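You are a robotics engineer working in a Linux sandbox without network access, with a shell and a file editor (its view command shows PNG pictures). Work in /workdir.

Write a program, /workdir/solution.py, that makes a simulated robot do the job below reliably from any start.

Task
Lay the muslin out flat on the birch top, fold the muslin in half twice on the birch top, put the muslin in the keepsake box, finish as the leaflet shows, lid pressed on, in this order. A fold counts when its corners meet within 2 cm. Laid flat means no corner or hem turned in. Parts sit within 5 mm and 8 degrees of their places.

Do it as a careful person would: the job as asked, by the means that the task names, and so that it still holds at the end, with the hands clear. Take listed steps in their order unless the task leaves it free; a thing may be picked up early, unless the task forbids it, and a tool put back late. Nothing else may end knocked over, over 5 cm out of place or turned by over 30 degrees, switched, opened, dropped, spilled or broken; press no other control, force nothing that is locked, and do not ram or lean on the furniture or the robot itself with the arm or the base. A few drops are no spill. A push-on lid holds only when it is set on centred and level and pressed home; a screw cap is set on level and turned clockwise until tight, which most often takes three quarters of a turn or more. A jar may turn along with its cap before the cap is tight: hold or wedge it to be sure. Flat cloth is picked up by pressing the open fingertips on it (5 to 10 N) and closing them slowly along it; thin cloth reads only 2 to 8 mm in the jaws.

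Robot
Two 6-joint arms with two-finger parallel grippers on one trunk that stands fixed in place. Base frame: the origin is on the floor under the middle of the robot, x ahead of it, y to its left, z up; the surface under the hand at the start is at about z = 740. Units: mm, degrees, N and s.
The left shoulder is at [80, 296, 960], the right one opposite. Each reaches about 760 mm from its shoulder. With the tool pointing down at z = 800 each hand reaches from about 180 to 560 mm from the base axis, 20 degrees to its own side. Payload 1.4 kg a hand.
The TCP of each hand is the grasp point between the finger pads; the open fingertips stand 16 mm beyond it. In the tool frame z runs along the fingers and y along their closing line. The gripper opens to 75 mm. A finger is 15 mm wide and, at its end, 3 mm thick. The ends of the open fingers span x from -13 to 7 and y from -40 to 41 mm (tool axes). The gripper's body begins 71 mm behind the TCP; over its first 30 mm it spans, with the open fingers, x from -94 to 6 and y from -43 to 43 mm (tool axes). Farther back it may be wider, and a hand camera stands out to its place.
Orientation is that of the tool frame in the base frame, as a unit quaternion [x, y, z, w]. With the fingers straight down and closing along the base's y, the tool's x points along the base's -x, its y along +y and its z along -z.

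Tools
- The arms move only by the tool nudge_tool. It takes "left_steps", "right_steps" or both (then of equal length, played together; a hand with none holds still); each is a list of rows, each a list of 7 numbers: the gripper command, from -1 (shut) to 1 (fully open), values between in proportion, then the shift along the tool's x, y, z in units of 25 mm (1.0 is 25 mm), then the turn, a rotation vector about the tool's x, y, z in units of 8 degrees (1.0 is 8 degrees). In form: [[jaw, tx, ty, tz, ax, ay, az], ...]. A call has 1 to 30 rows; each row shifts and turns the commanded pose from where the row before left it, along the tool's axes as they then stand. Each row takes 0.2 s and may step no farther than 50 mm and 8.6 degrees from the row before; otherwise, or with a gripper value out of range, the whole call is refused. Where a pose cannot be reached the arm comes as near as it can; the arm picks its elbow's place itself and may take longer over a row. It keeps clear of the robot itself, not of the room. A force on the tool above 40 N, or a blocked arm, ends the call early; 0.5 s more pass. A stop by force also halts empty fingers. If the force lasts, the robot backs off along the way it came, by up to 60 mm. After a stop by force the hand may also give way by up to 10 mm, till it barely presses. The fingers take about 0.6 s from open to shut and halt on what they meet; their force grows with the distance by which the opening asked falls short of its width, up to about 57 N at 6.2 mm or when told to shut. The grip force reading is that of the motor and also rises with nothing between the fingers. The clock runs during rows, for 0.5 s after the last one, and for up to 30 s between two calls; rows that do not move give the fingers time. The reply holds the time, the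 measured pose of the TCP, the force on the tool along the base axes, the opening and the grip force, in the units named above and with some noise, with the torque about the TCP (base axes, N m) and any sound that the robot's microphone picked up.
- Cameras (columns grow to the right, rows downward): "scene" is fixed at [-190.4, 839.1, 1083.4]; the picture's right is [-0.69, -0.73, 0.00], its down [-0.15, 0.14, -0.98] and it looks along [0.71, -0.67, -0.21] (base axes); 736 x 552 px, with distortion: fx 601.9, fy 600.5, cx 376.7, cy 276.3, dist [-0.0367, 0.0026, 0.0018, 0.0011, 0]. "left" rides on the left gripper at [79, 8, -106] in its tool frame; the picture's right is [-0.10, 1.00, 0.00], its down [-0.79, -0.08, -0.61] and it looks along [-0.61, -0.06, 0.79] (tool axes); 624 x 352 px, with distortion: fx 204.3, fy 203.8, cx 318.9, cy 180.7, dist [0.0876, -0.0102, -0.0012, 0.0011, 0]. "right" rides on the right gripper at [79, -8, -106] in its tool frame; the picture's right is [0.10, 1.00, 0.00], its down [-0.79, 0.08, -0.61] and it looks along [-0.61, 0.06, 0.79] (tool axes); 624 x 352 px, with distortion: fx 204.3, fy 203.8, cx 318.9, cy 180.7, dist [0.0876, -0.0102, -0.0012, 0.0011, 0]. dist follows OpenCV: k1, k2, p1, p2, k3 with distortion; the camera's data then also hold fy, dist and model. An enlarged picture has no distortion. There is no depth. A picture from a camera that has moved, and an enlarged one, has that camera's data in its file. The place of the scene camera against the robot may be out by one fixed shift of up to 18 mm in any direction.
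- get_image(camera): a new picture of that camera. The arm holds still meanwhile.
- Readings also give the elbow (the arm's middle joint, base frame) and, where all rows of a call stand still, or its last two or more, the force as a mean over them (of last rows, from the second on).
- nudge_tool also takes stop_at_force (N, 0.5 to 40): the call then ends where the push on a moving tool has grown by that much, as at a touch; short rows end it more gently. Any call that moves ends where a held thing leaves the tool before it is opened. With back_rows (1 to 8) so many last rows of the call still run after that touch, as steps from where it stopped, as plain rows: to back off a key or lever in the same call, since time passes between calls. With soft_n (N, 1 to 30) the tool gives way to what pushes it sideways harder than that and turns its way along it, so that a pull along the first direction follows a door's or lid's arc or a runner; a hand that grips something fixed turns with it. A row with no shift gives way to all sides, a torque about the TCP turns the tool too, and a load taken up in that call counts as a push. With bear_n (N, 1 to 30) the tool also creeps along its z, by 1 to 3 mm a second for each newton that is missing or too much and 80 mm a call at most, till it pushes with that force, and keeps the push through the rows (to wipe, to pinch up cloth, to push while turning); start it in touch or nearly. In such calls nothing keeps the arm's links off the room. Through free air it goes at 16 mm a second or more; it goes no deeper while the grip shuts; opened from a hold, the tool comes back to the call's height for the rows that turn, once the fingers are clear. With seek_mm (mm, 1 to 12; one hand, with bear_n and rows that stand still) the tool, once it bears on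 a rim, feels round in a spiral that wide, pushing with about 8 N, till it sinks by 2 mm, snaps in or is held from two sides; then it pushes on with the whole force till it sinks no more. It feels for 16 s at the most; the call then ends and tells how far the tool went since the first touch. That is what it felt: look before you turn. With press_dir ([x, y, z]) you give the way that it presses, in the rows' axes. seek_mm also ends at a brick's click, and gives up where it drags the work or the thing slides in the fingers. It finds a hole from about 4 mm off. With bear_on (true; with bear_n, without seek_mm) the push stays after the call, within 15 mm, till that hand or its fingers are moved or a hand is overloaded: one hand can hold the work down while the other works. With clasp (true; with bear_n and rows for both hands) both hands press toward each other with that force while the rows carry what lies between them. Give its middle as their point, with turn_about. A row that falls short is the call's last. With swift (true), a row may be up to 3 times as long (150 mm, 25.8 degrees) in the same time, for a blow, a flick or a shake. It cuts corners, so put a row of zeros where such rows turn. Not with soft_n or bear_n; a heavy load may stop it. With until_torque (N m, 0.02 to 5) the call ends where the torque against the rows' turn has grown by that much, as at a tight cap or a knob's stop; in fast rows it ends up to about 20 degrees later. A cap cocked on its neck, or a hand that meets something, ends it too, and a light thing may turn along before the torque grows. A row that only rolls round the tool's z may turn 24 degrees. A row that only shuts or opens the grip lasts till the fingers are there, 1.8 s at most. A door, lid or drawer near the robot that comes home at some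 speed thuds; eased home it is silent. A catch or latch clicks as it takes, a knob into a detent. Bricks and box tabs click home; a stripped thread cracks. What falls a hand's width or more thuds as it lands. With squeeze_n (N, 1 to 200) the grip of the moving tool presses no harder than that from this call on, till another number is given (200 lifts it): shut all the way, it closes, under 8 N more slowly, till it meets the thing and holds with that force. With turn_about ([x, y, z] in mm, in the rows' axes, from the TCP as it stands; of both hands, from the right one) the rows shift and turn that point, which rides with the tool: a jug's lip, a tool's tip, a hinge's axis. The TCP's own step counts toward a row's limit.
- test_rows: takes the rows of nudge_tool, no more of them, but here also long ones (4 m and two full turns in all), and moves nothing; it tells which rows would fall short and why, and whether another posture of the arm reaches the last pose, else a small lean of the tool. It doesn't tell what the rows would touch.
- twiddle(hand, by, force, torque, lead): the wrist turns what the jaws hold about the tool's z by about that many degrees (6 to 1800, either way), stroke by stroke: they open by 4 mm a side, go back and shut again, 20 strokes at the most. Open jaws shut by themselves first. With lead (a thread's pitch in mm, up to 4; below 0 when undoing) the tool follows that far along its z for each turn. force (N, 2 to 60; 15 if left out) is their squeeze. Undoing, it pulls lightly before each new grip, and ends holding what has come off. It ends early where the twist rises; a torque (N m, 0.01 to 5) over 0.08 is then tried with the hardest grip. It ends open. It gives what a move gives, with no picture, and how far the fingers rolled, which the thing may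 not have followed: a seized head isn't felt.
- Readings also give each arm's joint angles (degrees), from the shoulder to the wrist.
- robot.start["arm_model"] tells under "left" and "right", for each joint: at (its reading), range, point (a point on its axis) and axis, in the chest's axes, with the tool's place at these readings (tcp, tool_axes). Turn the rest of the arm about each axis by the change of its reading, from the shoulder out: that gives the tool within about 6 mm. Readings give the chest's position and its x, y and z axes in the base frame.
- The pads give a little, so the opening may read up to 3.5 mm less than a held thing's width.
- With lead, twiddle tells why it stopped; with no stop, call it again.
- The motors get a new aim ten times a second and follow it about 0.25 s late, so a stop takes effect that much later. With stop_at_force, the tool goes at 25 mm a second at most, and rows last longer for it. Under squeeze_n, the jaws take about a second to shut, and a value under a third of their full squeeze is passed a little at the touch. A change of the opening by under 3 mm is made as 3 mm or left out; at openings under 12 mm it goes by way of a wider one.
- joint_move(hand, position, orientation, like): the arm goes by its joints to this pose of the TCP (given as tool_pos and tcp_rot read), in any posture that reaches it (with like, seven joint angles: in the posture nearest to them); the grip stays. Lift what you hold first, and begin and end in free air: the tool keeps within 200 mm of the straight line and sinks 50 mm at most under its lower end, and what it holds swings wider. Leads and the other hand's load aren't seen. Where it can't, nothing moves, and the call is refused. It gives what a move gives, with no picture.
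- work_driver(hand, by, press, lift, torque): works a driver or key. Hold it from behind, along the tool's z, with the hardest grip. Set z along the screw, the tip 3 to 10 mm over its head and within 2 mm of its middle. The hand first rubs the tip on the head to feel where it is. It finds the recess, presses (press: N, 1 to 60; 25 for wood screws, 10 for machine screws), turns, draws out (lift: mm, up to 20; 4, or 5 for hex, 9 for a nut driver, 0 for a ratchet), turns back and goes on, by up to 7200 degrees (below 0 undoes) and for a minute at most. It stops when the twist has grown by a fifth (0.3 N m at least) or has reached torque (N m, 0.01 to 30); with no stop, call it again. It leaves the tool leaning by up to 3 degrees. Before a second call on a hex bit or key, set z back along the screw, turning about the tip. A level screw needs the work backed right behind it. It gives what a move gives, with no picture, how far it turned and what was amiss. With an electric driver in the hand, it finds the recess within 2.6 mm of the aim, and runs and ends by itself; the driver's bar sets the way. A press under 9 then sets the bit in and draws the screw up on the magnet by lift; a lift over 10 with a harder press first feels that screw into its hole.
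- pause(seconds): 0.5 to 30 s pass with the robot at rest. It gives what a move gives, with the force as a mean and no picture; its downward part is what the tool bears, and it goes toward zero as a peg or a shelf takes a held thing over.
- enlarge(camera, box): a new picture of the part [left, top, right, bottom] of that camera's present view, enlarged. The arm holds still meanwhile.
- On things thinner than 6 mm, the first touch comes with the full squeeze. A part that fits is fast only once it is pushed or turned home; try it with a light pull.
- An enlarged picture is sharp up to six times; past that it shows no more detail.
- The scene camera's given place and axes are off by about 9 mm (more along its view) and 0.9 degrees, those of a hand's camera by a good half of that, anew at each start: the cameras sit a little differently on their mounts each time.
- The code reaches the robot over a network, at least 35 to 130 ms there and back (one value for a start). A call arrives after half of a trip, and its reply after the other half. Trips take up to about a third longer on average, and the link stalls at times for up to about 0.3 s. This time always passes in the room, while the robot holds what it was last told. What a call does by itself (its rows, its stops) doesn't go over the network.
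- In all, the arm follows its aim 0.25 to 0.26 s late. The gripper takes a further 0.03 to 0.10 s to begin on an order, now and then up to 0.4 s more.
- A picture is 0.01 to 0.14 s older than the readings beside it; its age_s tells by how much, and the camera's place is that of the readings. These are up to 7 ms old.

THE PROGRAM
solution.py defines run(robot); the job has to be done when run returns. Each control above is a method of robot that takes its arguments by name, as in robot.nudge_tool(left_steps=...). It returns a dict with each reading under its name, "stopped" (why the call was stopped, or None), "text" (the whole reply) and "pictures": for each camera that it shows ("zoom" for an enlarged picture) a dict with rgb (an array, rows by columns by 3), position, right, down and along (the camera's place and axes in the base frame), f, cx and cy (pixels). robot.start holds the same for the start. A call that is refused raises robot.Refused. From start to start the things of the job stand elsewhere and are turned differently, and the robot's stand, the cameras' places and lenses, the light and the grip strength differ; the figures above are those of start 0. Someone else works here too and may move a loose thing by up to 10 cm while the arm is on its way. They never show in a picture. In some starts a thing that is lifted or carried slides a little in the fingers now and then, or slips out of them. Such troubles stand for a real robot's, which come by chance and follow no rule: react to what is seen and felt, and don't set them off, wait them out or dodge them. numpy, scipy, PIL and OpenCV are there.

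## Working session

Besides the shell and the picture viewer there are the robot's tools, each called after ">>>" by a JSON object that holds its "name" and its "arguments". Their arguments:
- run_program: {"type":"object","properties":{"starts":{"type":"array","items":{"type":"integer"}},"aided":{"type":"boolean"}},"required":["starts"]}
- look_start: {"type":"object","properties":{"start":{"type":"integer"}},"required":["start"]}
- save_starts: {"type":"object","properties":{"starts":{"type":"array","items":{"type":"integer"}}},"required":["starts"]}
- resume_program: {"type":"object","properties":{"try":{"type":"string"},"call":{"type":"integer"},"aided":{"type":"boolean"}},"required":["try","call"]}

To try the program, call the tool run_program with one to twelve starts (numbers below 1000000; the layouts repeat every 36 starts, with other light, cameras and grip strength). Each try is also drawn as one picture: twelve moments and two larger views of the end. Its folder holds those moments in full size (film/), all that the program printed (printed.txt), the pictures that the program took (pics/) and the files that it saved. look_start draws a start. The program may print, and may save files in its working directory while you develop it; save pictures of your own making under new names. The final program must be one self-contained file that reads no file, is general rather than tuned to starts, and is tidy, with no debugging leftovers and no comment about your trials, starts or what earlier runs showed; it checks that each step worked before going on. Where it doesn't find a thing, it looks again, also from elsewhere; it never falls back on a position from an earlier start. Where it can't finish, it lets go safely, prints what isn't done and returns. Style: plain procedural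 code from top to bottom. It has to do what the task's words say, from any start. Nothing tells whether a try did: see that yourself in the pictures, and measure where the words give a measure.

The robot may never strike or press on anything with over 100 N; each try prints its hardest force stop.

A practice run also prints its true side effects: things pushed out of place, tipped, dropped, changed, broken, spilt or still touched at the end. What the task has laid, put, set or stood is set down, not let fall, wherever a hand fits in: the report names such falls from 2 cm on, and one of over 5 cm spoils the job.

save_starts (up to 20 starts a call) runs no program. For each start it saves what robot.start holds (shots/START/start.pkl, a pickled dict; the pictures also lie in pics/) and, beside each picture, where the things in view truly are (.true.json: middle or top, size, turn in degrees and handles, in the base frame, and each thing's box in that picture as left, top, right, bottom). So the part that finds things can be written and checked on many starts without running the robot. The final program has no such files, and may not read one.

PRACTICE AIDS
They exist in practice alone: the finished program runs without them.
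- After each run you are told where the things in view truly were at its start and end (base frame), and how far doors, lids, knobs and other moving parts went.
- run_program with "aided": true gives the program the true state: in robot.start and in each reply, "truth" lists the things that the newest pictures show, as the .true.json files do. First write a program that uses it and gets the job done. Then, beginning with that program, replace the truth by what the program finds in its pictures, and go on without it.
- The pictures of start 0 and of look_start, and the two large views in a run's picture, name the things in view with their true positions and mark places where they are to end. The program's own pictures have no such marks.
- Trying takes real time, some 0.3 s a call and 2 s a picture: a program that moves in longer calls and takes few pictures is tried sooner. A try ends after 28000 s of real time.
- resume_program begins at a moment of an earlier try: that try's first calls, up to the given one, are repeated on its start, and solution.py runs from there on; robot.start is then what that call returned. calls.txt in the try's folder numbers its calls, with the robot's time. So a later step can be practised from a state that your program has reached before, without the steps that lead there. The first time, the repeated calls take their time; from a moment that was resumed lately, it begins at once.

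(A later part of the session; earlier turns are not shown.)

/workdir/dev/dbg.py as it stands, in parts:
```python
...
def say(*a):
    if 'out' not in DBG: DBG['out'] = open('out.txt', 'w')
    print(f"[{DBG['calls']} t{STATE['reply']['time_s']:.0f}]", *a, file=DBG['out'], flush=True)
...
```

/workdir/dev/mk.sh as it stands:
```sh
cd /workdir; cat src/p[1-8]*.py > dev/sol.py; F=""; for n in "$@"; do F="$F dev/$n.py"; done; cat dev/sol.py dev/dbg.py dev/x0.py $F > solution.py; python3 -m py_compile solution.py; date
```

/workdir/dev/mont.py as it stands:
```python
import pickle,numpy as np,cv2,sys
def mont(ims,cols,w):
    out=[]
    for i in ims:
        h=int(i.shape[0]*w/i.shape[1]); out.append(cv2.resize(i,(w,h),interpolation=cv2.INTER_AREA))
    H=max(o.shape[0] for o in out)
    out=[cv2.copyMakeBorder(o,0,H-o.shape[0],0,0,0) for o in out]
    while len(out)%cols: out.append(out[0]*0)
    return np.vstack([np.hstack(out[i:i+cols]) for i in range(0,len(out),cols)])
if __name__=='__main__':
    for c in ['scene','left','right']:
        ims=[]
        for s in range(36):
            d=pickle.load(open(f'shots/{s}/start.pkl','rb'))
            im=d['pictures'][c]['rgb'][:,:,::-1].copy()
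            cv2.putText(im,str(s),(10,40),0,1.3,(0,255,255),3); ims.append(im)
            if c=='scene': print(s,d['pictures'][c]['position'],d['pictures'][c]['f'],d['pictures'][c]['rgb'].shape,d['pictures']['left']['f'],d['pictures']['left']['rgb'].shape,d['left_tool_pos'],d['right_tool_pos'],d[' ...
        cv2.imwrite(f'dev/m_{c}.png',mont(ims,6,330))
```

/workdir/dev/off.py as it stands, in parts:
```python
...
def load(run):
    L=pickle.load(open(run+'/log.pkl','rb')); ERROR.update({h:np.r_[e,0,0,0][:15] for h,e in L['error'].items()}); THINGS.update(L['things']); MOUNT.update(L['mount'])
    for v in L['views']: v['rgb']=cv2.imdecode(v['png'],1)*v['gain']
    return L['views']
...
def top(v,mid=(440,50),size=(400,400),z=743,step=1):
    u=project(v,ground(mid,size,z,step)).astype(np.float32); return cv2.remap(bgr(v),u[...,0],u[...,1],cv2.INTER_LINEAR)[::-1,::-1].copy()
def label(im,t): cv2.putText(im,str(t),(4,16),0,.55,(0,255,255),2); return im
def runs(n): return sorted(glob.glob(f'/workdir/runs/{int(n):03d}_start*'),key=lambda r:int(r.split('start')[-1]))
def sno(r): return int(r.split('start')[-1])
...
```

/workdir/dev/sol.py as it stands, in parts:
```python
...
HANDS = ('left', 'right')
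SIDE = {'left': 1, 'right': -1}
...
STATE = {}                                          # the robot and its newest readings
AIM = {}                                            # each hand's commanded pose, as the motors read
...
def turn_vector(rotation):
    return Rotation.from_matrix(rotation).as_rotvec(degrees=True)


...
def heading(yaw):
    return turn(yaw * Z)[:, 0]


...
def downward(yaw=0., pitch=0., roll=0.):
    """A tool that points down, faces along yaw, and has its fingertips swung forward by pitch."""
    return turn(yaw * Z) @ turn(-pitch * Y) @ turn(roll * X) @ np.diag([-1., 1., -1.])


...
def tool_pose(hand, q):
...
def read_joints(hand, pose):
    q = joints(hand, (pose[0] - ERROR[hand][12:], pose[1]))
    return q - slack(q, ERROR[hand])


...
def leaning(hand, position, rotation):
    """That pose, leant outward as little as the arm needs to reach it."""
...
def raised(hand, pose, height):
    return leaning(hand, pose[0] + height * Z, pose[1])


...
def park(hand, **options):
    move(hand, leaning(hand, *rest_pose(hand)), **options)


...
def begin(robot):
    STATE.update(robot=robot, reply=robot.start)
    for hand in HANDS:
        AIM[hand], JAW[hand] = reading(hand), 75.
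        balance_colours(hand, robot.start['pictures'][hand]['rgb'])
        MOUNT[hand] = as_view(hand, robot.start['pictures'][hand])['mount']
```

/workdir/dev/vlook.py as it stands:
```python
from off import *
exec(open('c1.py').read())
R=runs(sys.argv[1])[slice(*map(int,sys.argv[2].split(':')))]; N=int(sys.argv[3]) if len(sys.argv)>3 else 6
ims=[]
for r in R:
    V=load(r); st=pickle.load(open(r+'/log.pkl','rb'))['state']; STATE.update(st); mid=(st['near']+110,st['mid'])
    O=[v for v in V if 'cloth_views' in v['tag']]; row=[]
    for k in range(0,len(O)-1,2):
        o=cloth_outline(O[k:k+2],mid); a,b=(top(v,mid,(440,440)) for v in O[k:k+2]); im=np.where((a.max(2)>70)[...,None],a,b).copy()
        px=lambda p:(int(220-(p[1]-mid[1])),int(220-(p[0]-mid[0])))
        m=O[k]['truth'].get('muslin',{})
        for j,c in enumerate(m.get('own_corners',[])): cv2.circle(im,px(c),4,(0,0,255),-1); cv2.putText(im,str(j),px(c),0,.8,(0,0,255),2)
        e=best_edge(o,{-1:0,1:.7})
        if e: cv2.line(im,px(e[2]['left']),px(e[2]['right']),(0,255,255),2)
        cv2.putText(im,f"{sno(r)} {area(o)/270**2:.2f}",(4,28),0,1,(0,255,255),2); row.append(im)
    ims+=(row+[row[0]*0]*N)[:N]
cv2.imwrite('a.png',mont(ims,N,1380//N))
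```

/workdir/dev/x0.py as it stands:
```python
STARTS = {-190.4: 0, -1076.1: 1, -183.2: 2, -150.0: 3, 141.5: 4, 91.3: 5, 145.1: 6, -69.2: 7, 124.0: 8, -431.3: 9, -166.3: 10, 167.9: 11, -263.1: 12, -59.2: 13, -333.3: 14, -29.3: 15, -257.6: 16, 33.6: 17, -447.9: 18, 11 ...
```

View /workdir/dev/b.png

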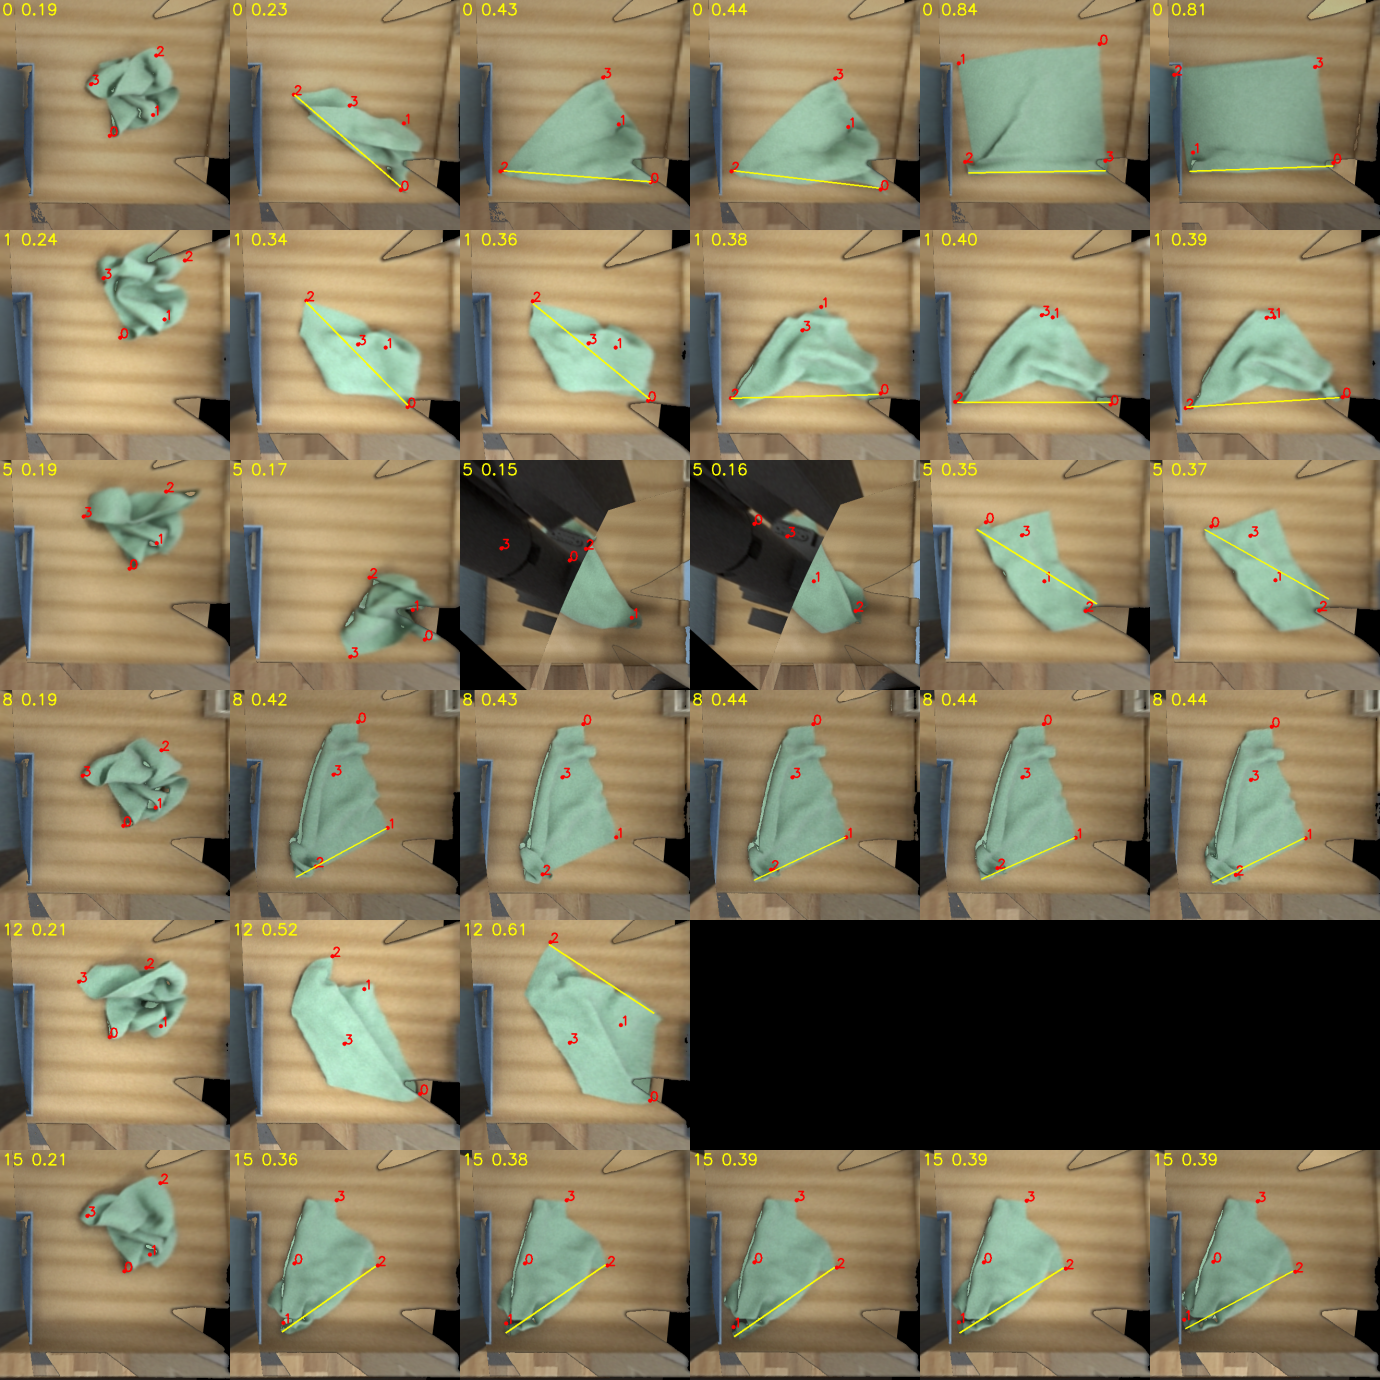

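View /workdir/dev/a.png

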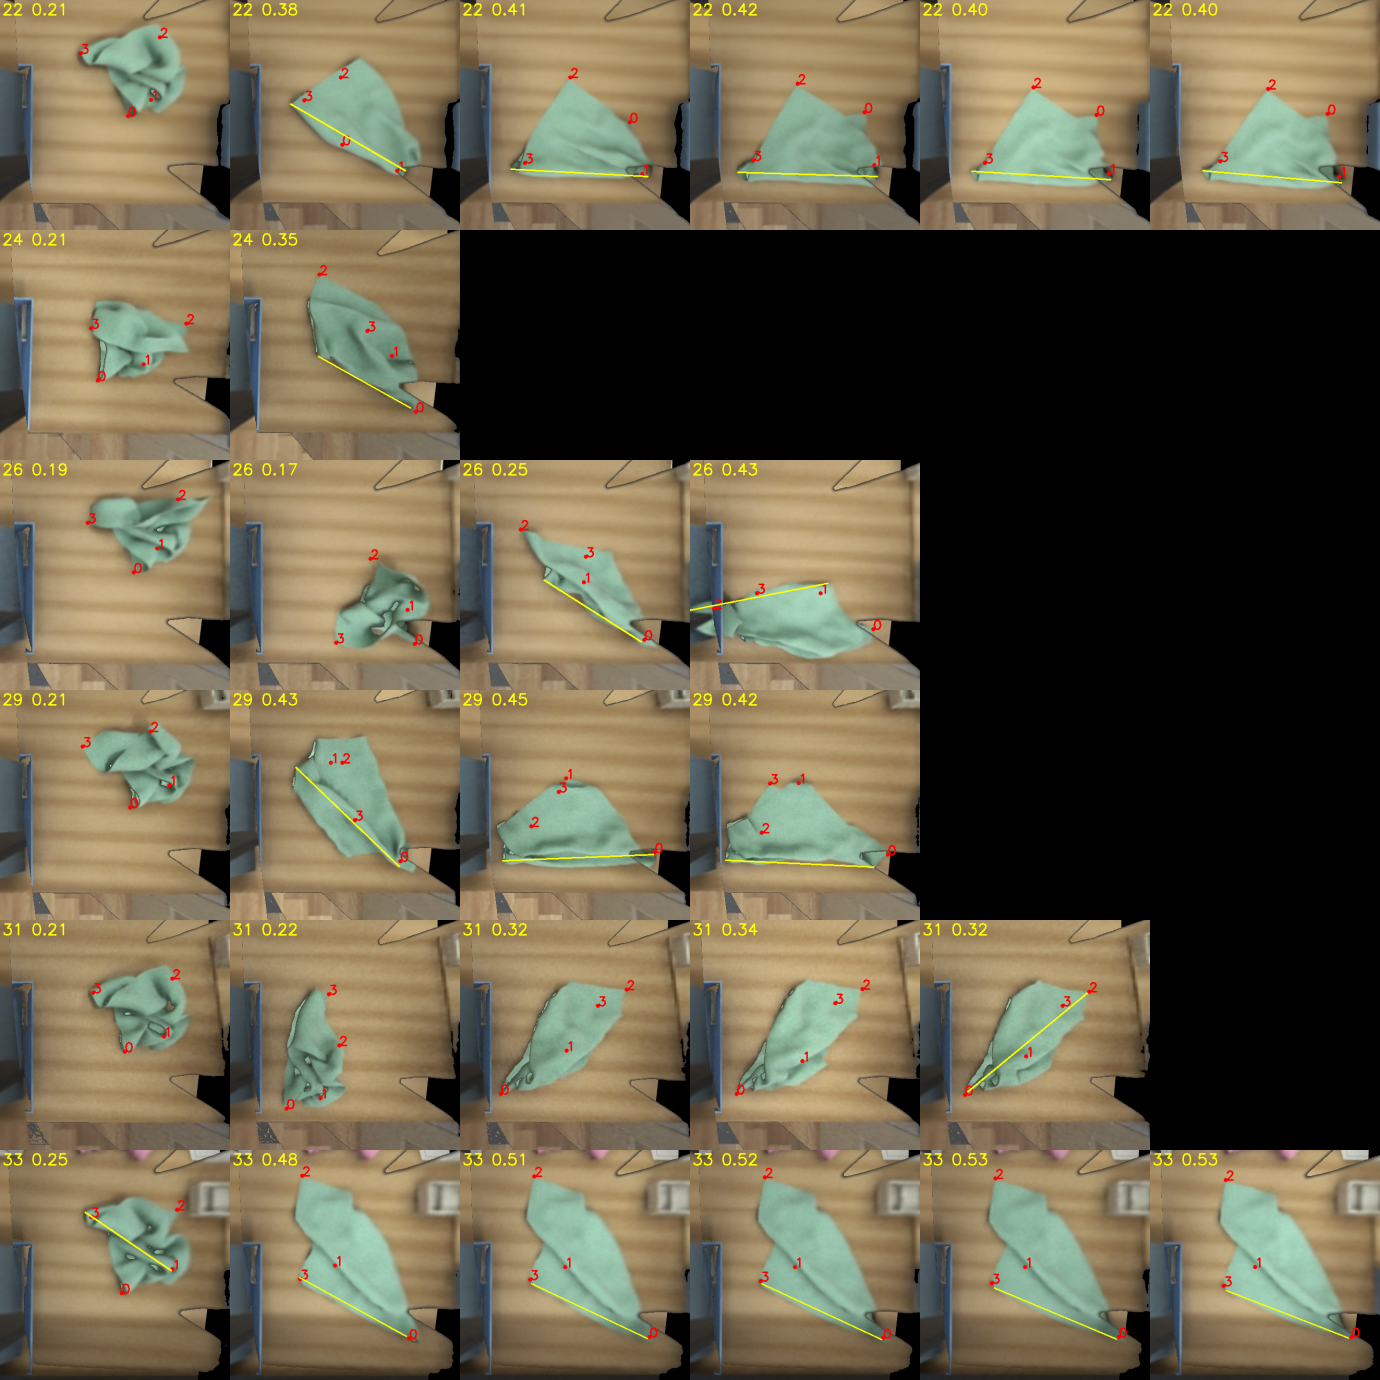

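```bash
cd /workdir/dev && grep -H "hang" ../runs/013_start*/out.txt | sed 's/..\/runs\/013_start//; s/out.txt//; s/muslin//; s/{}//' | cut -c1-120; for s in 33 8 22 1; do echo == $s; grep -E " down | up |FAILED|!!|half" ../runs/013_start$s/out.txt | sed -n '3,14p' | cut -c1-125; done; cat > t9.py <<'E'
from off import *
ims=[]
for r in runs(13):
    fs=sorted(glob.glob(r+'/pics/*_scene.png'))
    for f in fs[1:3]:
        j=json.load(open(f[:-3]+'json')); 
        im=cv2.imread(f); P=np.array([420,60,950.])-j['position']; u=int(j['cx']+j['f']*(P@j['right'])/(P@j['along'])); v=int(j['cy']+j['f']*(P@j['down'])/(P@j['along'])); w=int(j['f']*230/(P@j['along']))
        im=cv2.getRectSubPix(im,(2*w,2*w),(u,v)); ims.append(label(cv2.resize(im,(230,230)),sno(r)))
cv2.imwrite('a.png',mont(ims,6,230))
E
python3 t9.py
```

```text
0/:[73 t109] hang1  (406,55,340) (495,58,299) (527,159,154) (461,72,149) 0.11 1106.0 
0/:[91 t146] hang  (394,-69,280) (458,-6,251) (400,215,279) (413,26,113) 0.16 1063.0 
0/:[121 t193] hang  (406,-33,33) (389,220,69) (400,215,280) (396,-52,266) 0.09 1031.0 
0/:[141 t222] hang  (396,-53,268) (412,214,265) (401,239,47) (384,-30,29) 0.12 1027.0 
0/:[160 t254] hang  (395,-51,275) (404,200,272) (392,229,90) (396,-39,82) 0.11 1040.0 
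1/:[73 t111] hang1  (419,63,328) (474,56,247) (522,127,121) (454,80,134) 0.11 1092.0 
1/:[102 t164] hang  (401,-59,263) (436,22,123) (397,213,268) (357,79,83) 0.23 1023.0 
1/:[121 t190] hang  (392,-62,282) (441,35,137) (386,223,271) (391,54,105) 0.19 1038.0 
1/:[140 t217] hang  (395,-62,278) (453,53,142) (396,221,286) (417,76,106) 0.19 1032.0 
1/:[159 t242] hang  (392,-67,281) (451,45,148) (395,220,281) (410,66,118) 0.19 1043.0 
12/:[73 t110] hang1  (438,57,356) (505,30,119) (452,62,1) (360,81,121) 0.12 1099.0 
12/:[91 t148] hang1  (429,73,357) (427,22,153) (510,65,13) (374,50,109) 0.14 1103.0 
12/:[110 t187] hang  (369,-121,133) (396,-26,221) (399,212,271) (383,117,51) 0.13 1028.0 
15/:[76 t110] hang1  (389,133,325) (384,70,328) (381,-18,174) (430,78,129) 0.13 1107.0 
22/:[73 t110] hang1  (386,117,259) (440,78,327) (468,32,156) (412,122,116) 0.12 1091.0 
22/:[91 t147] hang  (389,-17,143) (386,-48,271) (424,76,125) (397,184,263) 0.16 1040.0 
22/:[110 t173] hang  (428,-21,161) (399,-47,263) (445,87,138) (401,185,258) 0.14 1045.0 
22/:[151 t232] hang  (410,-56,267) (396,-17,155) (422,44,191) (405,179,275) 0.15 1033.0 
24/:[72 t109] hang1  (416,-52,338) (432,-55,271) (497,-11,98) (444,-33,156) 0.13 1093.0 
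24/:[96 t140] hang  (397,-163,286) (430,-50,102) (416,63,160) (369,36,217) 0.13 1040.0 
26/:[73 t110] hang1  (405,57,330) (463,57,304) (532,162,339) (410,174,268) 0.15 1137.0 
26/:[91 t144] hang1  (415,47,347) (452,87,236) (471,138,97) (426,55,153) 0.12 1109.0 
26/:[111 t172] hang  (396,-50,269) (405,43,176) (384,276,213) (401,171,186) 0.15 1052.0 
26/:[131 t201] hang  (458,-66,63) (398,-38,270) (417,-67,67) (405,29,1) 0.19 1027.0 
29/:[73 t106] hang1  (415,60,309) (423,51,89) (437,110,1) (440,25,125) 0.12 1076.0 
29/:[91 t134] hang  (394,-68,272) (409,68,122) (409,157,219) (409,112,135) 0.16 1037.0 
29/:[111 t161] hang  (400,-72,267) (434,93,127) (419,158,237) (417,153,130) 0.17 1033.0 
29/:[131 t204] hang  (394,-47,285) (427,176,242) (403,204,198) (399,211,272) 0.18 1025.0 
31/:[74 t109] hang1  (407,75,339) (419,40,295) (495,-20,353) (537,38,249) 0.13 1163.0 
31/:[92 t142] hang1  (413,89,344) (442,50,274) (506,3,164) (475,52,188) 0.12 1133.0 
31/:[110 t168] hang1  (413,91,335) (427,39,279) (484,9,154) (461,41,187) 0.11 1134.0 
31/:[128 t195] hang1  (413,88,328) (417,25,280) (476,11,156) (453,41,188) 0.1 1136.0 
31/:[147 t221] hang  (398,224,276) (384,120,95) (391,-60,276) (421,89,85) 0.2 1038.0 
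33/:[79 t108] hang1  (352,97,333) (348,65,98) (430,117,1) (303,54,115) 0.16 1090.0 
5/:[73 t105] hang1  (401,-45,337) (459,-54,306) (541,39,320) (389,18,257) 0.14 1125.0 
5/:[93 t137] hang1  (462,-12,170) (435,-24,314) (460,-9,131) (372,10,61) 0.16 1097.0 
5/:[113 t164] hang1  (438,25,64) (404,-21,183) (435,-71,233) (436,-13,104) 0.16 1073.0 
8/:[74 t106] hang1  (410,53,1) (452,60,127) (424,72,342) (434,96,109) 0.1 1086.0 
== 33
[42 t56]   !! nudge_tool ["right hand out of reach, approached as far as the arm can: row 1 (row 1: the arm would meet the ro
[44 t57]   !! nudge_tool ["right hand out of reach, approached as far as the arm can: row 1 (row 1: the arm would meet the ro
[46 t60]   lid down right [ 228.4 -239.2  785.4] aim [ 225.1 -240.7  775.1] F [-1.3, -1.1, 16.3] w 26.6 51.6
[73 t100]   down left [309.2  56.  757.9] aim [305.9  58.4 738.8] F [-2.6, 3.8, 11.5] w 41.9 0.0
[76 t104]   up left [311.3  59.  760.6] aim [305.8  58.5 763.8] F [2.0, -2.2, -3.6] w 1.6 51.3
[91 t124]   !! nudge_tool ["right hand out of reach, approached as far as the arm can: row 1 (row 1: the arm would meet the r
[93 t126]   down left [315.6 140.8 767.5] aim [315.5 140.7 767.4] F [0.1, -0.1, -0.6] w 41.6 0.0
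[93 t126]   down right [222.2 -29.9 770.9] aim [222.7 -30.4 770.5] F [-0.3, -1.3, -1.8] w 41.6 0.1
[95 t136]   up left [312.7 142.9 787.3] aim [315.4 140.8 792.3] F [0.5, 0.2, -2.1] w 0.0 39.4
[95 t136]   up right [221.2 -33.4 789.7] aim [222.7 -30.5 795.4] F [-0.2, 0.3, -3.3] w 1.6 51.4
[97 t139] PINCH FAILED
[104 t145]   !! nudge_tool ["right hand out of reach, approached as far as the arm can: row 1 (row 1: the arm would meet the 
== 8
[71 t101]   up left [478.9  -1.  757.7] aim [481.   -0.9 761.5] F [-1.8, 2.2, -1.3] w 1.6 54.1
[82 t118]   !! nudge_tool ['right hand out of reach, approached as far as the arm can: row 6 (row 6: the arm would meet the o
[83 t120]   !! nudge_tool ['right hand out of reach, approached as far as the arm can: row 3 (row 3: the arm would meet the o
[86 t123]   !! nudge_tool ['right hand out of reach, approached as far as the arm can: row 2 (row 2: the arm would meet the o
[88 t125]   !! nudge_tool ['right hand out of reach, approached as far as the arm can: row 2 (row 2: the arm would meet the o
[90 t128]   down left [276.7 162.  757.2] aim [274.7 164.2 743.9] F [-1.7, 0.8, 17.7] w 41.7 0.1
[90 t128]   down right [361.3  11.1 776.7] aim [358.6  12.2 766.5] F [2.2, 1.5, 3.9] w 41.6 0.0
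[91 t128]   !! nudge_tool ['stopped in row 2 (left hand): the held thing left the tool; the commanded pose is now the measure
[92 t131]   up left [275.1 166.  777.7] aim [277.  164.9 783.2] F [-0.2, 0.5, -1.9] w 3.2 9.0
[92 t131]   up right [358.5   6.9 791.2] aim [361.5  10.5 801.2] F [-0.5, -0.8, -2.7] w 0.0 41.4
[94 t134] PINCH FAILED
[98 t137]   !! nudge_tool ['right hand out of reach, approached as far as the arm can: row 6 (row 6: the arm would meet the o
== 22
[70 t106]   up left [411.5   6.2 758.7] aim [412.2   5.  761.8] F [-5.3, 2.6, -1.0] w 2.4 49.9
[84 t128]   down left [423.  161.6 757.7] aim [416.7 163.  736.5] F [0.0, -0.2, 10.3] w 42.1 0.1
[84 t128]   down right [307.8 -25.9 754.3] aim [303.6 -30.7 738.5] F [-2.0, -3.3, 7.9] w 41.6 0.3
[86 t142]   up left [419.  163.2 759.4] aim [416.6 163.  761.5] F [2.8, -1.0, -3.0] w 2.0 49.8
[86 t142]   up right [308.8 -30.  760.6] aim [303.6 -30.8 763.5] F [4.6, 5.8, -2.8] w 5.6 6.3
[91 t147] half 125.22729914523634 lag 8.709212569500806 2.1 5.4
[103 t164]   down left [305.2 185.5 756.5] aim [301.6 187.1 738.7] F [-2.9, 2.6, 16.7] w 42.1 0.8
[103 t164]   down right [291.3 -44.6 754.4] aim [290.6 -47.7 740.1] F [1.0, 0.0, 9.2] w 41.7 0.0
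[104 t164]   !! nudge_tool ['stopped in row 2 (left hand): the held thing left the tool; the commanded pose is now the measur
[105 t167]   up left [301.8 188.1 777.4] aim [303.9 186.3 782.3] F [0.0, 0.0, -2.6] w 2.8 15.1
[105 t167]   up right [291.5 -49.9 773.1] aim [294.4 -45.5 780.1] F [-0.4, 0.0, -2.3] w 4.5 17.7
[110 t173] half 126 lag 4.12314486957888 2.8 4.5
== 1
[70 t107]   up left [422.4  53.6 759.4] aim [420.8  57.1 760.8] F [6.7, -4.6, -0.7] w 1.8 54.3
[84 t129]   down left [460.7 149.2 755.1] aim [454.1 151.1 736.1] F [-1.9, 0.5, 8.9] w 42.0 0.0
[84 t129]   down right [281.5 -18.  756. ] aim [281.3 -22.4 738. ] F [-3.8, -3.7, 11.2] w 41.4 0.0
[86 t136]   up left [457.4 151.1 756.8] aim [454.  151.2 761. ] F [4.5, -1.8, -1.4] w 1.8 54.7
[86 t136]   up right [283.6 -24.  758. ] aim [281.2 -22.5 762.9] F [1.7, 2.3, -1.2] w 0.0 41.3
[88 t139] PINCH FAILED
[95 t148]   down left [456.9 153.9 755.3] aim [451.3 155.7 739. ] F [-5.3, 1.8, 8.5] w 42.0 0.0
[95 t148]   down right [289.6 -39.9 755.4] aim [287.3 -43.4 739.3] F [-2.9, -2.5, 10.9] w 42.0 0.0
[97 t158]   up left [452.6 155.6 757.7] aim [451.2 155.7 763.9] F [3.8, -1.2, -2.1] w 1.8 54.5
[97 t158]   up right [289.5 -46.8 758.4] aim [287.2 -43.5 764.3] F [1.1, 1.6, -2.7] w 0.9 54.7
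[102 t164] half 126 lag 4.669549122266574 1.8 0.9
[114 t181]   down left [305.6 204.4 757.1] aim [302.8 206.5 739.5] F [-4.1, 0.8, 20.2] w 41.7 0.6
```

View /workdir/dev/a.png

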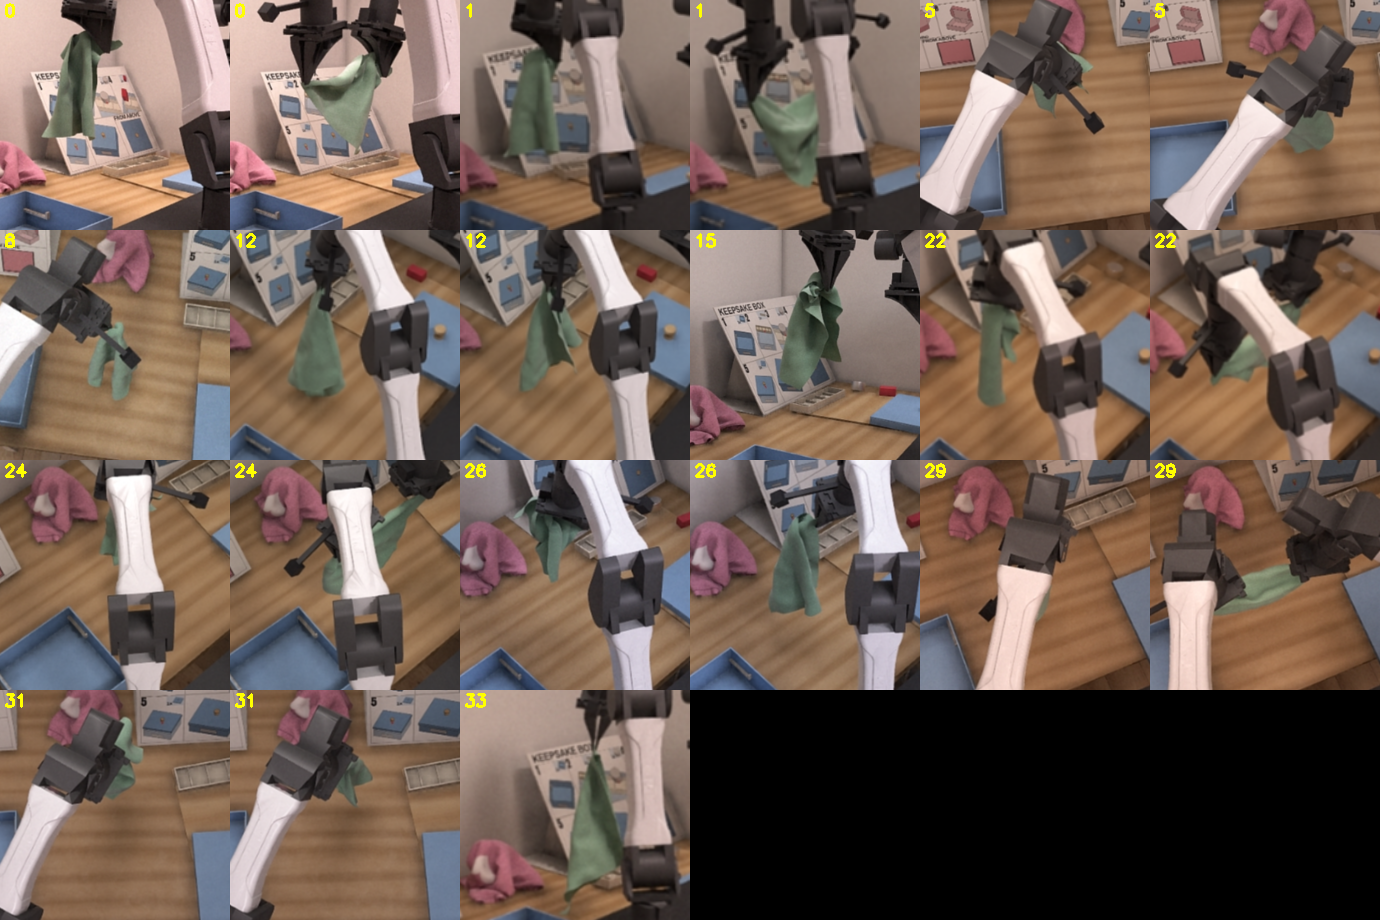

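```bash
cd /workdir/dev
sed -n '/look 3/,$p' ../runs/013_start0/out.txt | grep -v "down\| up " | cut -c1-170; cat > t9.py <<'E'
from off import *
V=load('../runs/013_start0'); O=[v for v in V if 'cloth_views' in v['tag']]
ims=[top(v,(400,90),(340,400),743,.8) for v in O[8:12]]
fs=sorted(glob.glob('../runs/013_start0/pics/*_scene.png'))[-3:]+sorted(glob.glob('../runs/013_start0/film/*'))[-1:]
ims+=[cv2.resize(cv2.imread(f),(736,552))[130:470,100:500] for f in fs]
cv2.imwrite('a.png',mont(ims,4,345))
E
python3 t9.py
```

```text
[110 t170] look 3 muslin (251,-67,12) (371,-5,14) (286,219,10) (464,20,9) 0.43 792.0 {}
[110 t170]    area 0.44 flat [203.03, 277.39, 0.57, 115.93]
[110 t170] edge (np.float64(1.699502611080908), 1, {'left': array([287.9, 214.2]), 'right': array([462.7,  16. ])})
[121 t193] half 126 lag 5.487133607471918 2.2 1.9
[121 t193] hang muslin (406,-33,33) (389,220,69) (400,215,280) (396,-52,266) 0.09 1031.0 {}
[124 t198] laid muslin (530,-46,1) (493,224,6) (298,213,17) (297,-53,8) 0.78 769.0 {}
[124 t198]    left [299.6 197.7 767.5] aim [291.7 203.4 764. ] F [0.4, -0.9, 3.2] w 2.2 56.9
[124 t198]    right [297.5 -41.6 764. ] aim [291.7 -47.1 764. ] F [1.8, 1.7, -0.5] w 1.9 57.1
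[126 t201] released muslin (530,-46,1) (493,224,6) (304,212,9) (306,-57,4) 0.82 758.0 {}
[129 t203] look 4 muslin (530,-46,1) (493,224,6) (304,212,9) (306,-57,4) 0.82 758.0 {}
[129 t203]    area 0.84 flat [246.14, 271.94, 0.91, 19.29]
[129 t203] edge (np.float64(1.269572226843786), 1, {'left': array([493.4, 220.9]), 'right': array([526.6, -45.7])})
[141 t222] half 126 lag 9.798712657144819 1.6 1.9
[141 t222] hang muslin (396,-53,268) (412,214,265) (401,239,47) (384,-30,29) 0.12 1027.0 {}
[144 t228] laid muslin (295,-56,4) (315,211,2) (471,252,1) (488,-19,1) 0.76 761.0 {}
[144 t228]    left [302.7 194.8 767. ] aim [291.7 201.3 764. ] F [1.2, -1.3, 2.0] w 1.6 55.1
[144 t228]    right [295.9 -39.2 761.3] aim [291.7 -45.  764. ] F [3.0, 3.2, -2.5] w 1.6 57.0
[146 t231] released muslin (302,-53,2) (322,216,2) (471,252,1) (486,-18,1) 0.77 758.0 {}
[149 t233] look 5 muslin (302,-53,2) (322,216,2) (471,252,1) (486,-18,1) 0.77 758.0 {}
[149 t233]    area 0.81 flat [220.81, 381.87, 0.7, 85.03]
[149 t233] edge (np.float64(1.8487520473964518), -1, {'left': array([287.4, 222.8]), 'right': array([295. , -51.5])})
[160 t254] half 126 lag 3.273972321444603 2.2 2.5
[160 t254] hang muslin (395,-51,275) (404,200,272) (392,229,90) (396,-39,82) 0.11 1040.0 {}
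[163 t260] laid muslin (296,-54,14) (303,198,10) (481,227,1) (502,-45,5) 0.73 778.0 {}
[163 t260]    left [301.9 199.  765.6] aim [291.7 204.5 764. ] F [0.7, 0.7, 2.1] w 2.2 57.2
[163 t260]    right [296.1 -44.1 763.5] aim [291.7 -48.2 764. ] F [2.4, 2.3, -0.2] w 2.5 57.1
[165 t263] released muslin (272,-58,13) (317,189,1) (481,227,1) (502,-44,4) 0.81 763.0 {}
[165 t263] end; real 550
```

View /workdir/dev/a.png

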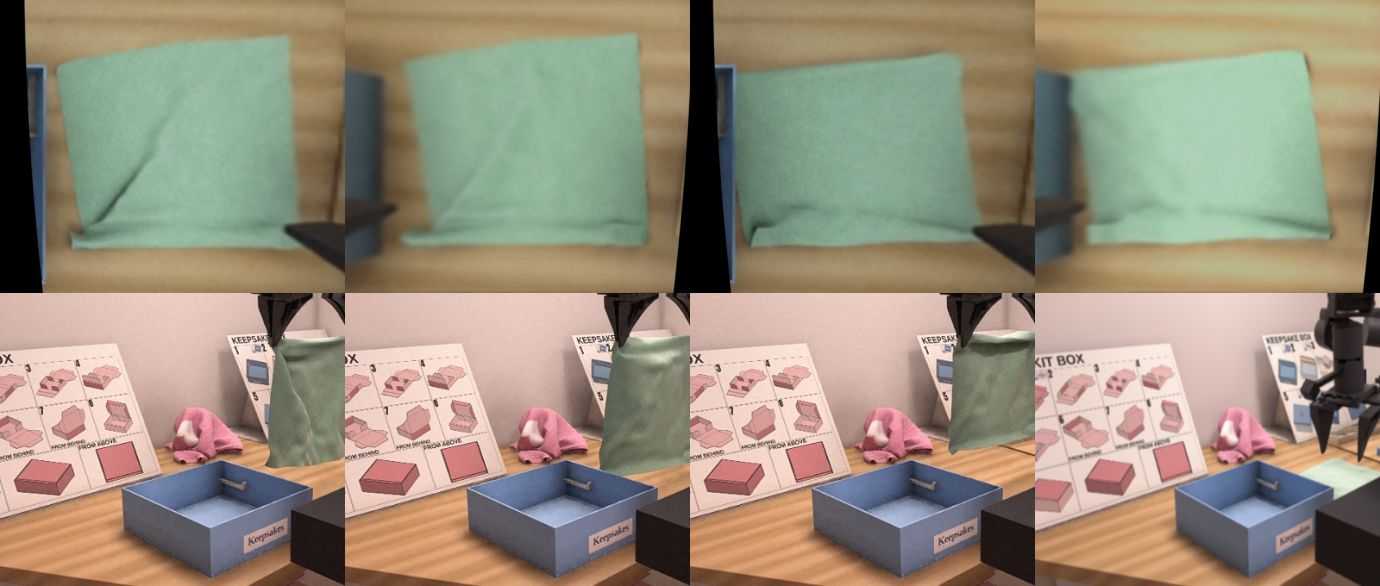

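```bash
cd /workdir && grep -l test_rows dev/*.py runs/*/solution.py | head -5; grep -h -A6 "test_rows" runs/00[1-3]*/printed.txt | head -30 | cut -c1-400; grep -n -i "short\|reach" runs/00[1-3]*/printed.txt | head -8 | cut -c1-500; cat runs/013_start33/out.txt | sed -n '1,3p' | cut -c1-420
```

```text
runs/005_start0/solution.py
[37 t51]   lid held right [ 262.  -227.9  785.9] aim [ 259.9 -226.9  783.9] F [2.49, 0.5, 1.84] w 26.6 51.1
[38 t51]   !! nudge_tool ["right hand out of reach, approached as far as the arm can: row 5 (row 5: the arm would meet the robot's body; short by 11.0 mm and 1.0 degrees)"] ['_run_module_as_main', '_run_code', 'prepare', 'lid_aside', 'move'] ('right', array([ 16.8,  -4.4, 146.2,  36.8,  -3. ,   8. ]), array([ 17.3,  -1.7,   0. , 144. ,  34.6,  88. ,   6.9]))
[40 t54]   !! nudge_tool ["right hand out of reach, approached as far as the arm can: row 2 (row 2: the arm would meet the robot's body; short by 8.0 mm and 1.0 degrees)"] ['_run_code', 'prepare', 'lid_aside', 'home_in', 'move_both'] ('right', array([ 16.9,  -4.2, 145.9,  36.6,  -3. ,   7.9]), array([ 17.3,  -2.2,   0. , 144.4,  34.5,  88. ,   7. ]))grep: runs/00[1-3]*/printed.txt: No such file or directory
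grep: runs/00[1-3]*/printed.txt: No such file or directory
```

```bash
cd /workdir && grep -n -B2 -A4 test_rows runs/005_start0/solution.py | cut -c1-250 | head -40; grep -i -A3 "test\|would" runs/005_start0/printed.txt | cut -c1-600 | head -20
```

```text
54-    r=call(robot,'nudge_tool',left_steps=[[-1,0,0,0,0,0,0]]); print(r['text'])
55-    z=call(robot,'enlarge',camera='left',box=[200,100,440,236])
56:    r=call(robot,'test_rows',left_steps=[[-1,-20,0,0,0,0,0]]); print(r['text'])
left hand would fall short: row 1 (row 1: joint 4 at its end (1 is at the shoulder); short by 356.0 mm and 0.0 degrees; no clear posture reaches the last pose from here)
```

```bash
cd /workdir && cat > dev/e9.py <<'E'
def trial(paths):
    steps = {}
    for hand, path in paths.items():
        position, rotation = AIM[hand]; rows = steps[hand + '_steps'] = []
        for pose in path:
            aim = tool_pose(hand, read_joints(hand, pose))
            rows.append([.2] + np.r_[rotation.T @ (aim[0] - position) / 25, turn_vector(rotation.T @ aim[1]) / 8].tolist()); position, rotation = aim
    return STATE['robot'].test_rows(**steps)['text']
def main(robot):
    begin(robot); park('left'); park('right')
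    say(trial({'left': [(np.array([400, 200, 800.]), downward())]}))
    for h in HANDS:
        for z in (745, 800, 900):
            for yaw in (0, -80 * SIDE[h], 70 * SIDE[h]):
                out = []
                for y in (-100, 0, 100, 200, 300):
                    lo, hi = 150, 310; y *= SIDE[h]
                    for _ in range(5):
                        x = (lo + hi) / 2; pose = leaning(h, [x, y, z], downward(yaw, 8))
                        t = trial({h: [leaning(h, [350, y, 900], downward(yaw)), pose]})
                        if 'short' in t: lo = x; why = t[t.find(':', 35):][:40]
                        else: hi = x
                    out.append(int(hi))
                say(h, z, yaw, out, why)
    for a in (-60, -45, -30, 0, 30, 45, 60):
        out = []
        for cx in (330, 450):
          for splay in (10, 45):
            lo, hi = 100, 292; e = heading(90 + a); c = np.array([cx, 80, 756.])
            for _ in range(5):
                d = (lo + hi) / 2
                try: P = {h: leaning(h, c + SIDE[h] * d / 2 * e, downward(a + (splay - 90) * SIDE[h], 8)) for h in HANDS}
                except RuntimeError: lo = d; why = 'x'; continue
                t = trial({h: [raised(h, P[h], 60), P[h]] for h in HANDS})
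                if 'short' in t: lo = d; why = t[t.find(':', 35):][:44]
                else: hi = d
            out.append((int(hi), why[8:]))
        say('pair', a, out)
E
bash dev/mk.sh e9
```

```text
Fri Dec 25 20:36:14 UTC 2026
```

>>> {"name": "run_program", "arguments": {"starts": [33]}}

```text
start 33: the program ran to its end; ended at 6 s after 53 calls; force stops 0; side effects: none; picture: runs/014_start33/film.png
truly, at the start (base frame, mm): muslin middle [388.0, 41.0, 758.0], its own corners [[286.0, 65.0, 744.0], [332.0, -32.0, 741.0], [446.0, -41.0, 742.0], [432.0, 124.0, 741.0]], 27% lying open; birch top top [436.0, -5.0, 740.0], turned -90.0 degrees; keepsake box inside top [275.0, 315.0, 744.0], turned -90.0 degrees; little tray middle [465.0, -157.0, 756.0], turned -91.0 degrees; tooth tin middle [466.0, -319.0, 758.0], turned -78.0 degrees; toy brick middle [326.0, -409.0, 756.0], turned -111.0 degrees; keepsake lid middle [266.0, -228.0, 769.0], turned -173.0 degrees; keepsake box middle [275.0, 315.0, 775.0], turned -90.0 degrees; lid board middle [338.0, -264.0, 743.0], turned -90.0 degrees; pink baby t-shirt middle [641.0, 88.0, 770.0], its own corners (two of the hem, then the upper outer ends) [[581.0, 52.0, 742.0], [622.0, 73.0, 741.0], [717.0, 38.0, 744.0], [598.0, 179.0, 741.0]], the middle of its top edge [716.0, 132.0, 749.0], 24% lying open; leaflet middle [641.0, -280.0, 873.0], turned -90.0 degrees; leaflet middle [649.0, 470.0, 873.0], turned -90.0 degrees
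truly, at the end (base frame, mm): muslin middle [388.0, 41.0, 758.0], its own corners [[286.0, 65.0, 744.0], [332.0, -32.0, 741.0], [446.0, -41.0, 742.0], [432.0, 124.0, 741.0]], 27% lying open; birch top top [436.0, -5.0, 740.0], turned -90.0 degrees; keepsake box inside top [275.0, 315.0, 744.0], turned -90.0 degrees; little tray middle [465.0, -157.0, 756.0], turned -91.0 degrees; tooth tin middle [466.0, -319.0, 758.0], turned -78.0 degrees; toy brick middle [326.0, -409.0, 756.0], turned -111.0 degrees; keepsake lid middle [266.0, -228.0, 769.0], turned -173.0 degrees; keepsake box middle [275.0, 315.0, 775.0], turned -90.0 degrees; lid board middle [338.0, -264.0, 743.0], turned -90.0 degrees; leaflet middle [641.0, -280.0, 873.0], turned -90.0 degrees; leaflet middle [649.0, 470.0, 873.0], turned -90.0 degrees
EXC RuntimeError: the left hand cannot reach [ 230. -100.  745.]
```

```bash
cd /workdir && cat runs/014_start33/out.txt | cut -c1-260
```

```text
[3 t2] every row is in reach
[28 t2] left 745 0 [285, 285, 280, 285, 285] : the arm would meet the robot's body; s
[53 t2] left 745 -80 [230, 225, 225, 225, 225] : the arm would meet the robot's body; s
[53 t2] Traceback (most recent call last):
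  File "solution.py", line 582, in run
    try: main(Proxy(robot))
         ~~~~^^^^^^^^^^^^^^
  File "solution.py", line 606, in main
    x = (lo + hi) / 2; pose = leaning(h, [x, y, z], downward(yaw, 8))
                              ~~~~~~~^^^^^^^^^^^^^^^^^^^^^^^^^^^^^^^^
  File "solution.py", line 128, in leaning
    raise RuntimeError(f'the {hand} hand cannot reach {np.round(position)}')
RuntimeError: the left hand cannot reach [ 230. -100.  745.]

[53 t2] end; real 13
```

```bash
cd /workdir && python3 - <<'E'
s=open('dev/e9.py').read()
s=s.replace("for y in (-100, 0, 100, 200, 300):","for y in (0, 150, 300):").replace("for z in (745, 800, 900):","for z in (745, 790, 850, 950):").replace("(0, -80 * SIDE[h], 70 * SIDE[h])","(0, -45 * SIDE[h], -80 * SIDE[h], -120 * SIDE[h])").replace("""    for h in HANDS:
        for z""","""    for h in HANDS[:1]:
        for z""")
s=s.replace("""x = (lo + hi) / 2; pose = leaning(h, [x, y, z], downward(yaw, 8))
                        t = trial({h: [leaning(h, [350, y, 900], downward(yaw)), pose]})""","""x = (lo + hi) / 2; pose = (np.array([x, y, z]), downward(yaw, 0))
                        t = trial({h: [(np.array([350, y, 900]), downward(yaw)), pose]})""")
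open('dev/e9.py','w').write(s)
E
bash dev/mk.sh e9
```

```text
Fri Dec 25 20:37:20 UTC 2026
```

>>> {"name": "run_program", "arguments": {"starts": [2], "aided": true}}

```text
start 2: the program ran to its end; ended at 23 s after 375 calls; force stops 0; side effects: none; picture: runs/015_start2/film.png
truly, at the start (base frame, mm): muslin middle [455.0, 46.0, 760.0], its own corners [[371.0, 82.0, 749.0], [409.0, -1.0, 741.0], [529.0, 8.0, 742.0], [467.0, 124.0, 741.0]], 22% lying open; birch top top [536.0, -5.0, 740.0], turned -90.0 degrees; keepsake box inside top [375.0, 315.0, 744.0], turned -90.0 degrees; little tray middle [561.0, -171.0, 756.0], turned -114.0 degrees; tooth tin middle [568.0, -422.0, 756.0], turned 80.0 degrees; toy brick middle [460.0, -394.0, 758.0], turned -90.0 degrees; keepsake lid middle [348.0, -226.0, 769.0], turned 95.0 degrees; keepsake box middle [375.0, 315.0, 775.0], turned -90.0 degrees; lid board middle [440.0, -275.0, 743.0], turned -90.0 degrees
truly, at the end (base frame, mm): muslin middle [455.0, 46.0, 760.0], its own corners [[371.0, 82.0, 749.0], [409.0, -1.0, 741.0], [529.0, 8.0, 742.0], [467.0, 124.0, 741.0]], 22% lying open; birch top top [536.0, -5.0, 740.0], turned -90.0 degrees; keepsake box inside top [375.0, 315.0, 744.0], turned -90.0 degrees; little tray middle [561.0, -171.0, 756.0], turned -114.0 degrees; tooth tin middle [568.0, -422.0, 756.0], turned 80.0 degrees; toy brick middle [460.0, -394.0, 758.0], turned -90.0 degrees; keepsake lid middle [348.0, -226.0, 769.0], turned 95.0 degrees; keepsake box middle [375.0, 315.0, 775.0], turned -90.0 degrees; lid board middle [440.0, -275.0, 743.0], turned -90.0 degrees
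```

```bash
cd /workdir && cat runs/015_start2/out.txt | cut -c1-230
```

```text
[3 t2] every row is in reach
[18 t2] left 745 0 [255, 255, 255] : the arm would meet the robot's body; s
[33 t2] left 745 -45 [230, 230, 230] : the arm would meet the robot's body; s
[48 t2] left 745 -80 [225, 225, 225] : the arm would meet the robot's body; s
[63 t2] left 745 -120 [265, 265, 265] : the arm would meet the robot's body; s
[78 t2] left 790 0 [170, 170, 205] : the arm would meet the robot's body; s
[93 t2] left 790 -45 [210, 210, 210] : the arm would meet the robot's body; s
[108 t2] left 790 -80 [225, 225, 225] : the arm would meet the robot's body; s
[123 t2] left 790 -120 [260, 265, 260] : the arm would meet the robot's body; s
[138 t2] left 850 0 [170, 170, 225] : the arm would meet the robot's body; s
[153 t2] left 850 -45 [200, 195, 195] : the arm would meet the robot's body; s
[168 t2] left 850 -80 [205, 205, 205] : the arm would meet the robot's body; s
[183 t2] left 850 -120 [210, 210, 210] : the arm would meet the robot's body; s
[198 t2] left 950 0 [155, 155, 160] : the arm would meet the robot's body; s
[213 t2] left 950 -45 [155, 155, 160] : the arm would meet the robot's body; s
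[228 t2] left 950 -80 [155, 155, 170] : the arm would meet the robot's body; s
[243 t2] left 950 -120 [155, 155, 185] : the arm would meet the robot's body; s
[255 t2] pair -60 [(292, ''), (292, "m would meet the robot's body; short"), (292, ''), (166, 'm would meet the other arm; short by')]
[275 t2] pair -45 [(148, 'm would meet the other arm; short by'), (292, "m would meet the robot's body; short"), (148, 'm would meet the other arm; short by'), (172, 'm would meet the other arm; short by')]
[295 t2] pair -30 [(178, 'm would meet the other arm; short by'), (166, 'm would meet the other arm; short by'), (178, 'm would meet the other arm; short by'), (166, 'm would meet the other arm; short by')]
[315 t2] pair 0 [(190, 'm would meet the other arm; short by'), (178, 'm would meet the other arm; short by'), (178, 'm would meet the other arm; short by'), (148, 'm would meet the other arm; short by')]
[335 t2] pair 30 [(166, 'm would meet the other arm; short by'), (154, 'm would meet the other arm; short by'), (160, 'm would meet the other arm; short by'), (148, 'm would meet the other arm; short by')]
[355 t2] pair 45 [(178, 'm would meet the other arm; short by'), (292, "m would meet the robot's body; short"), (166, 'm would meet the other arm; short by'), (154, 'm would meet the other arm; short by')]
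[375 t2] pair 60 [(292, "m would meet the robot's body; short"), (292, "m would meet the robot's body; short"), (190, 'm would meet the other arm; short by'), (178, 'm would meet the other arm; short by')]
[375 t2] end; real 67
```

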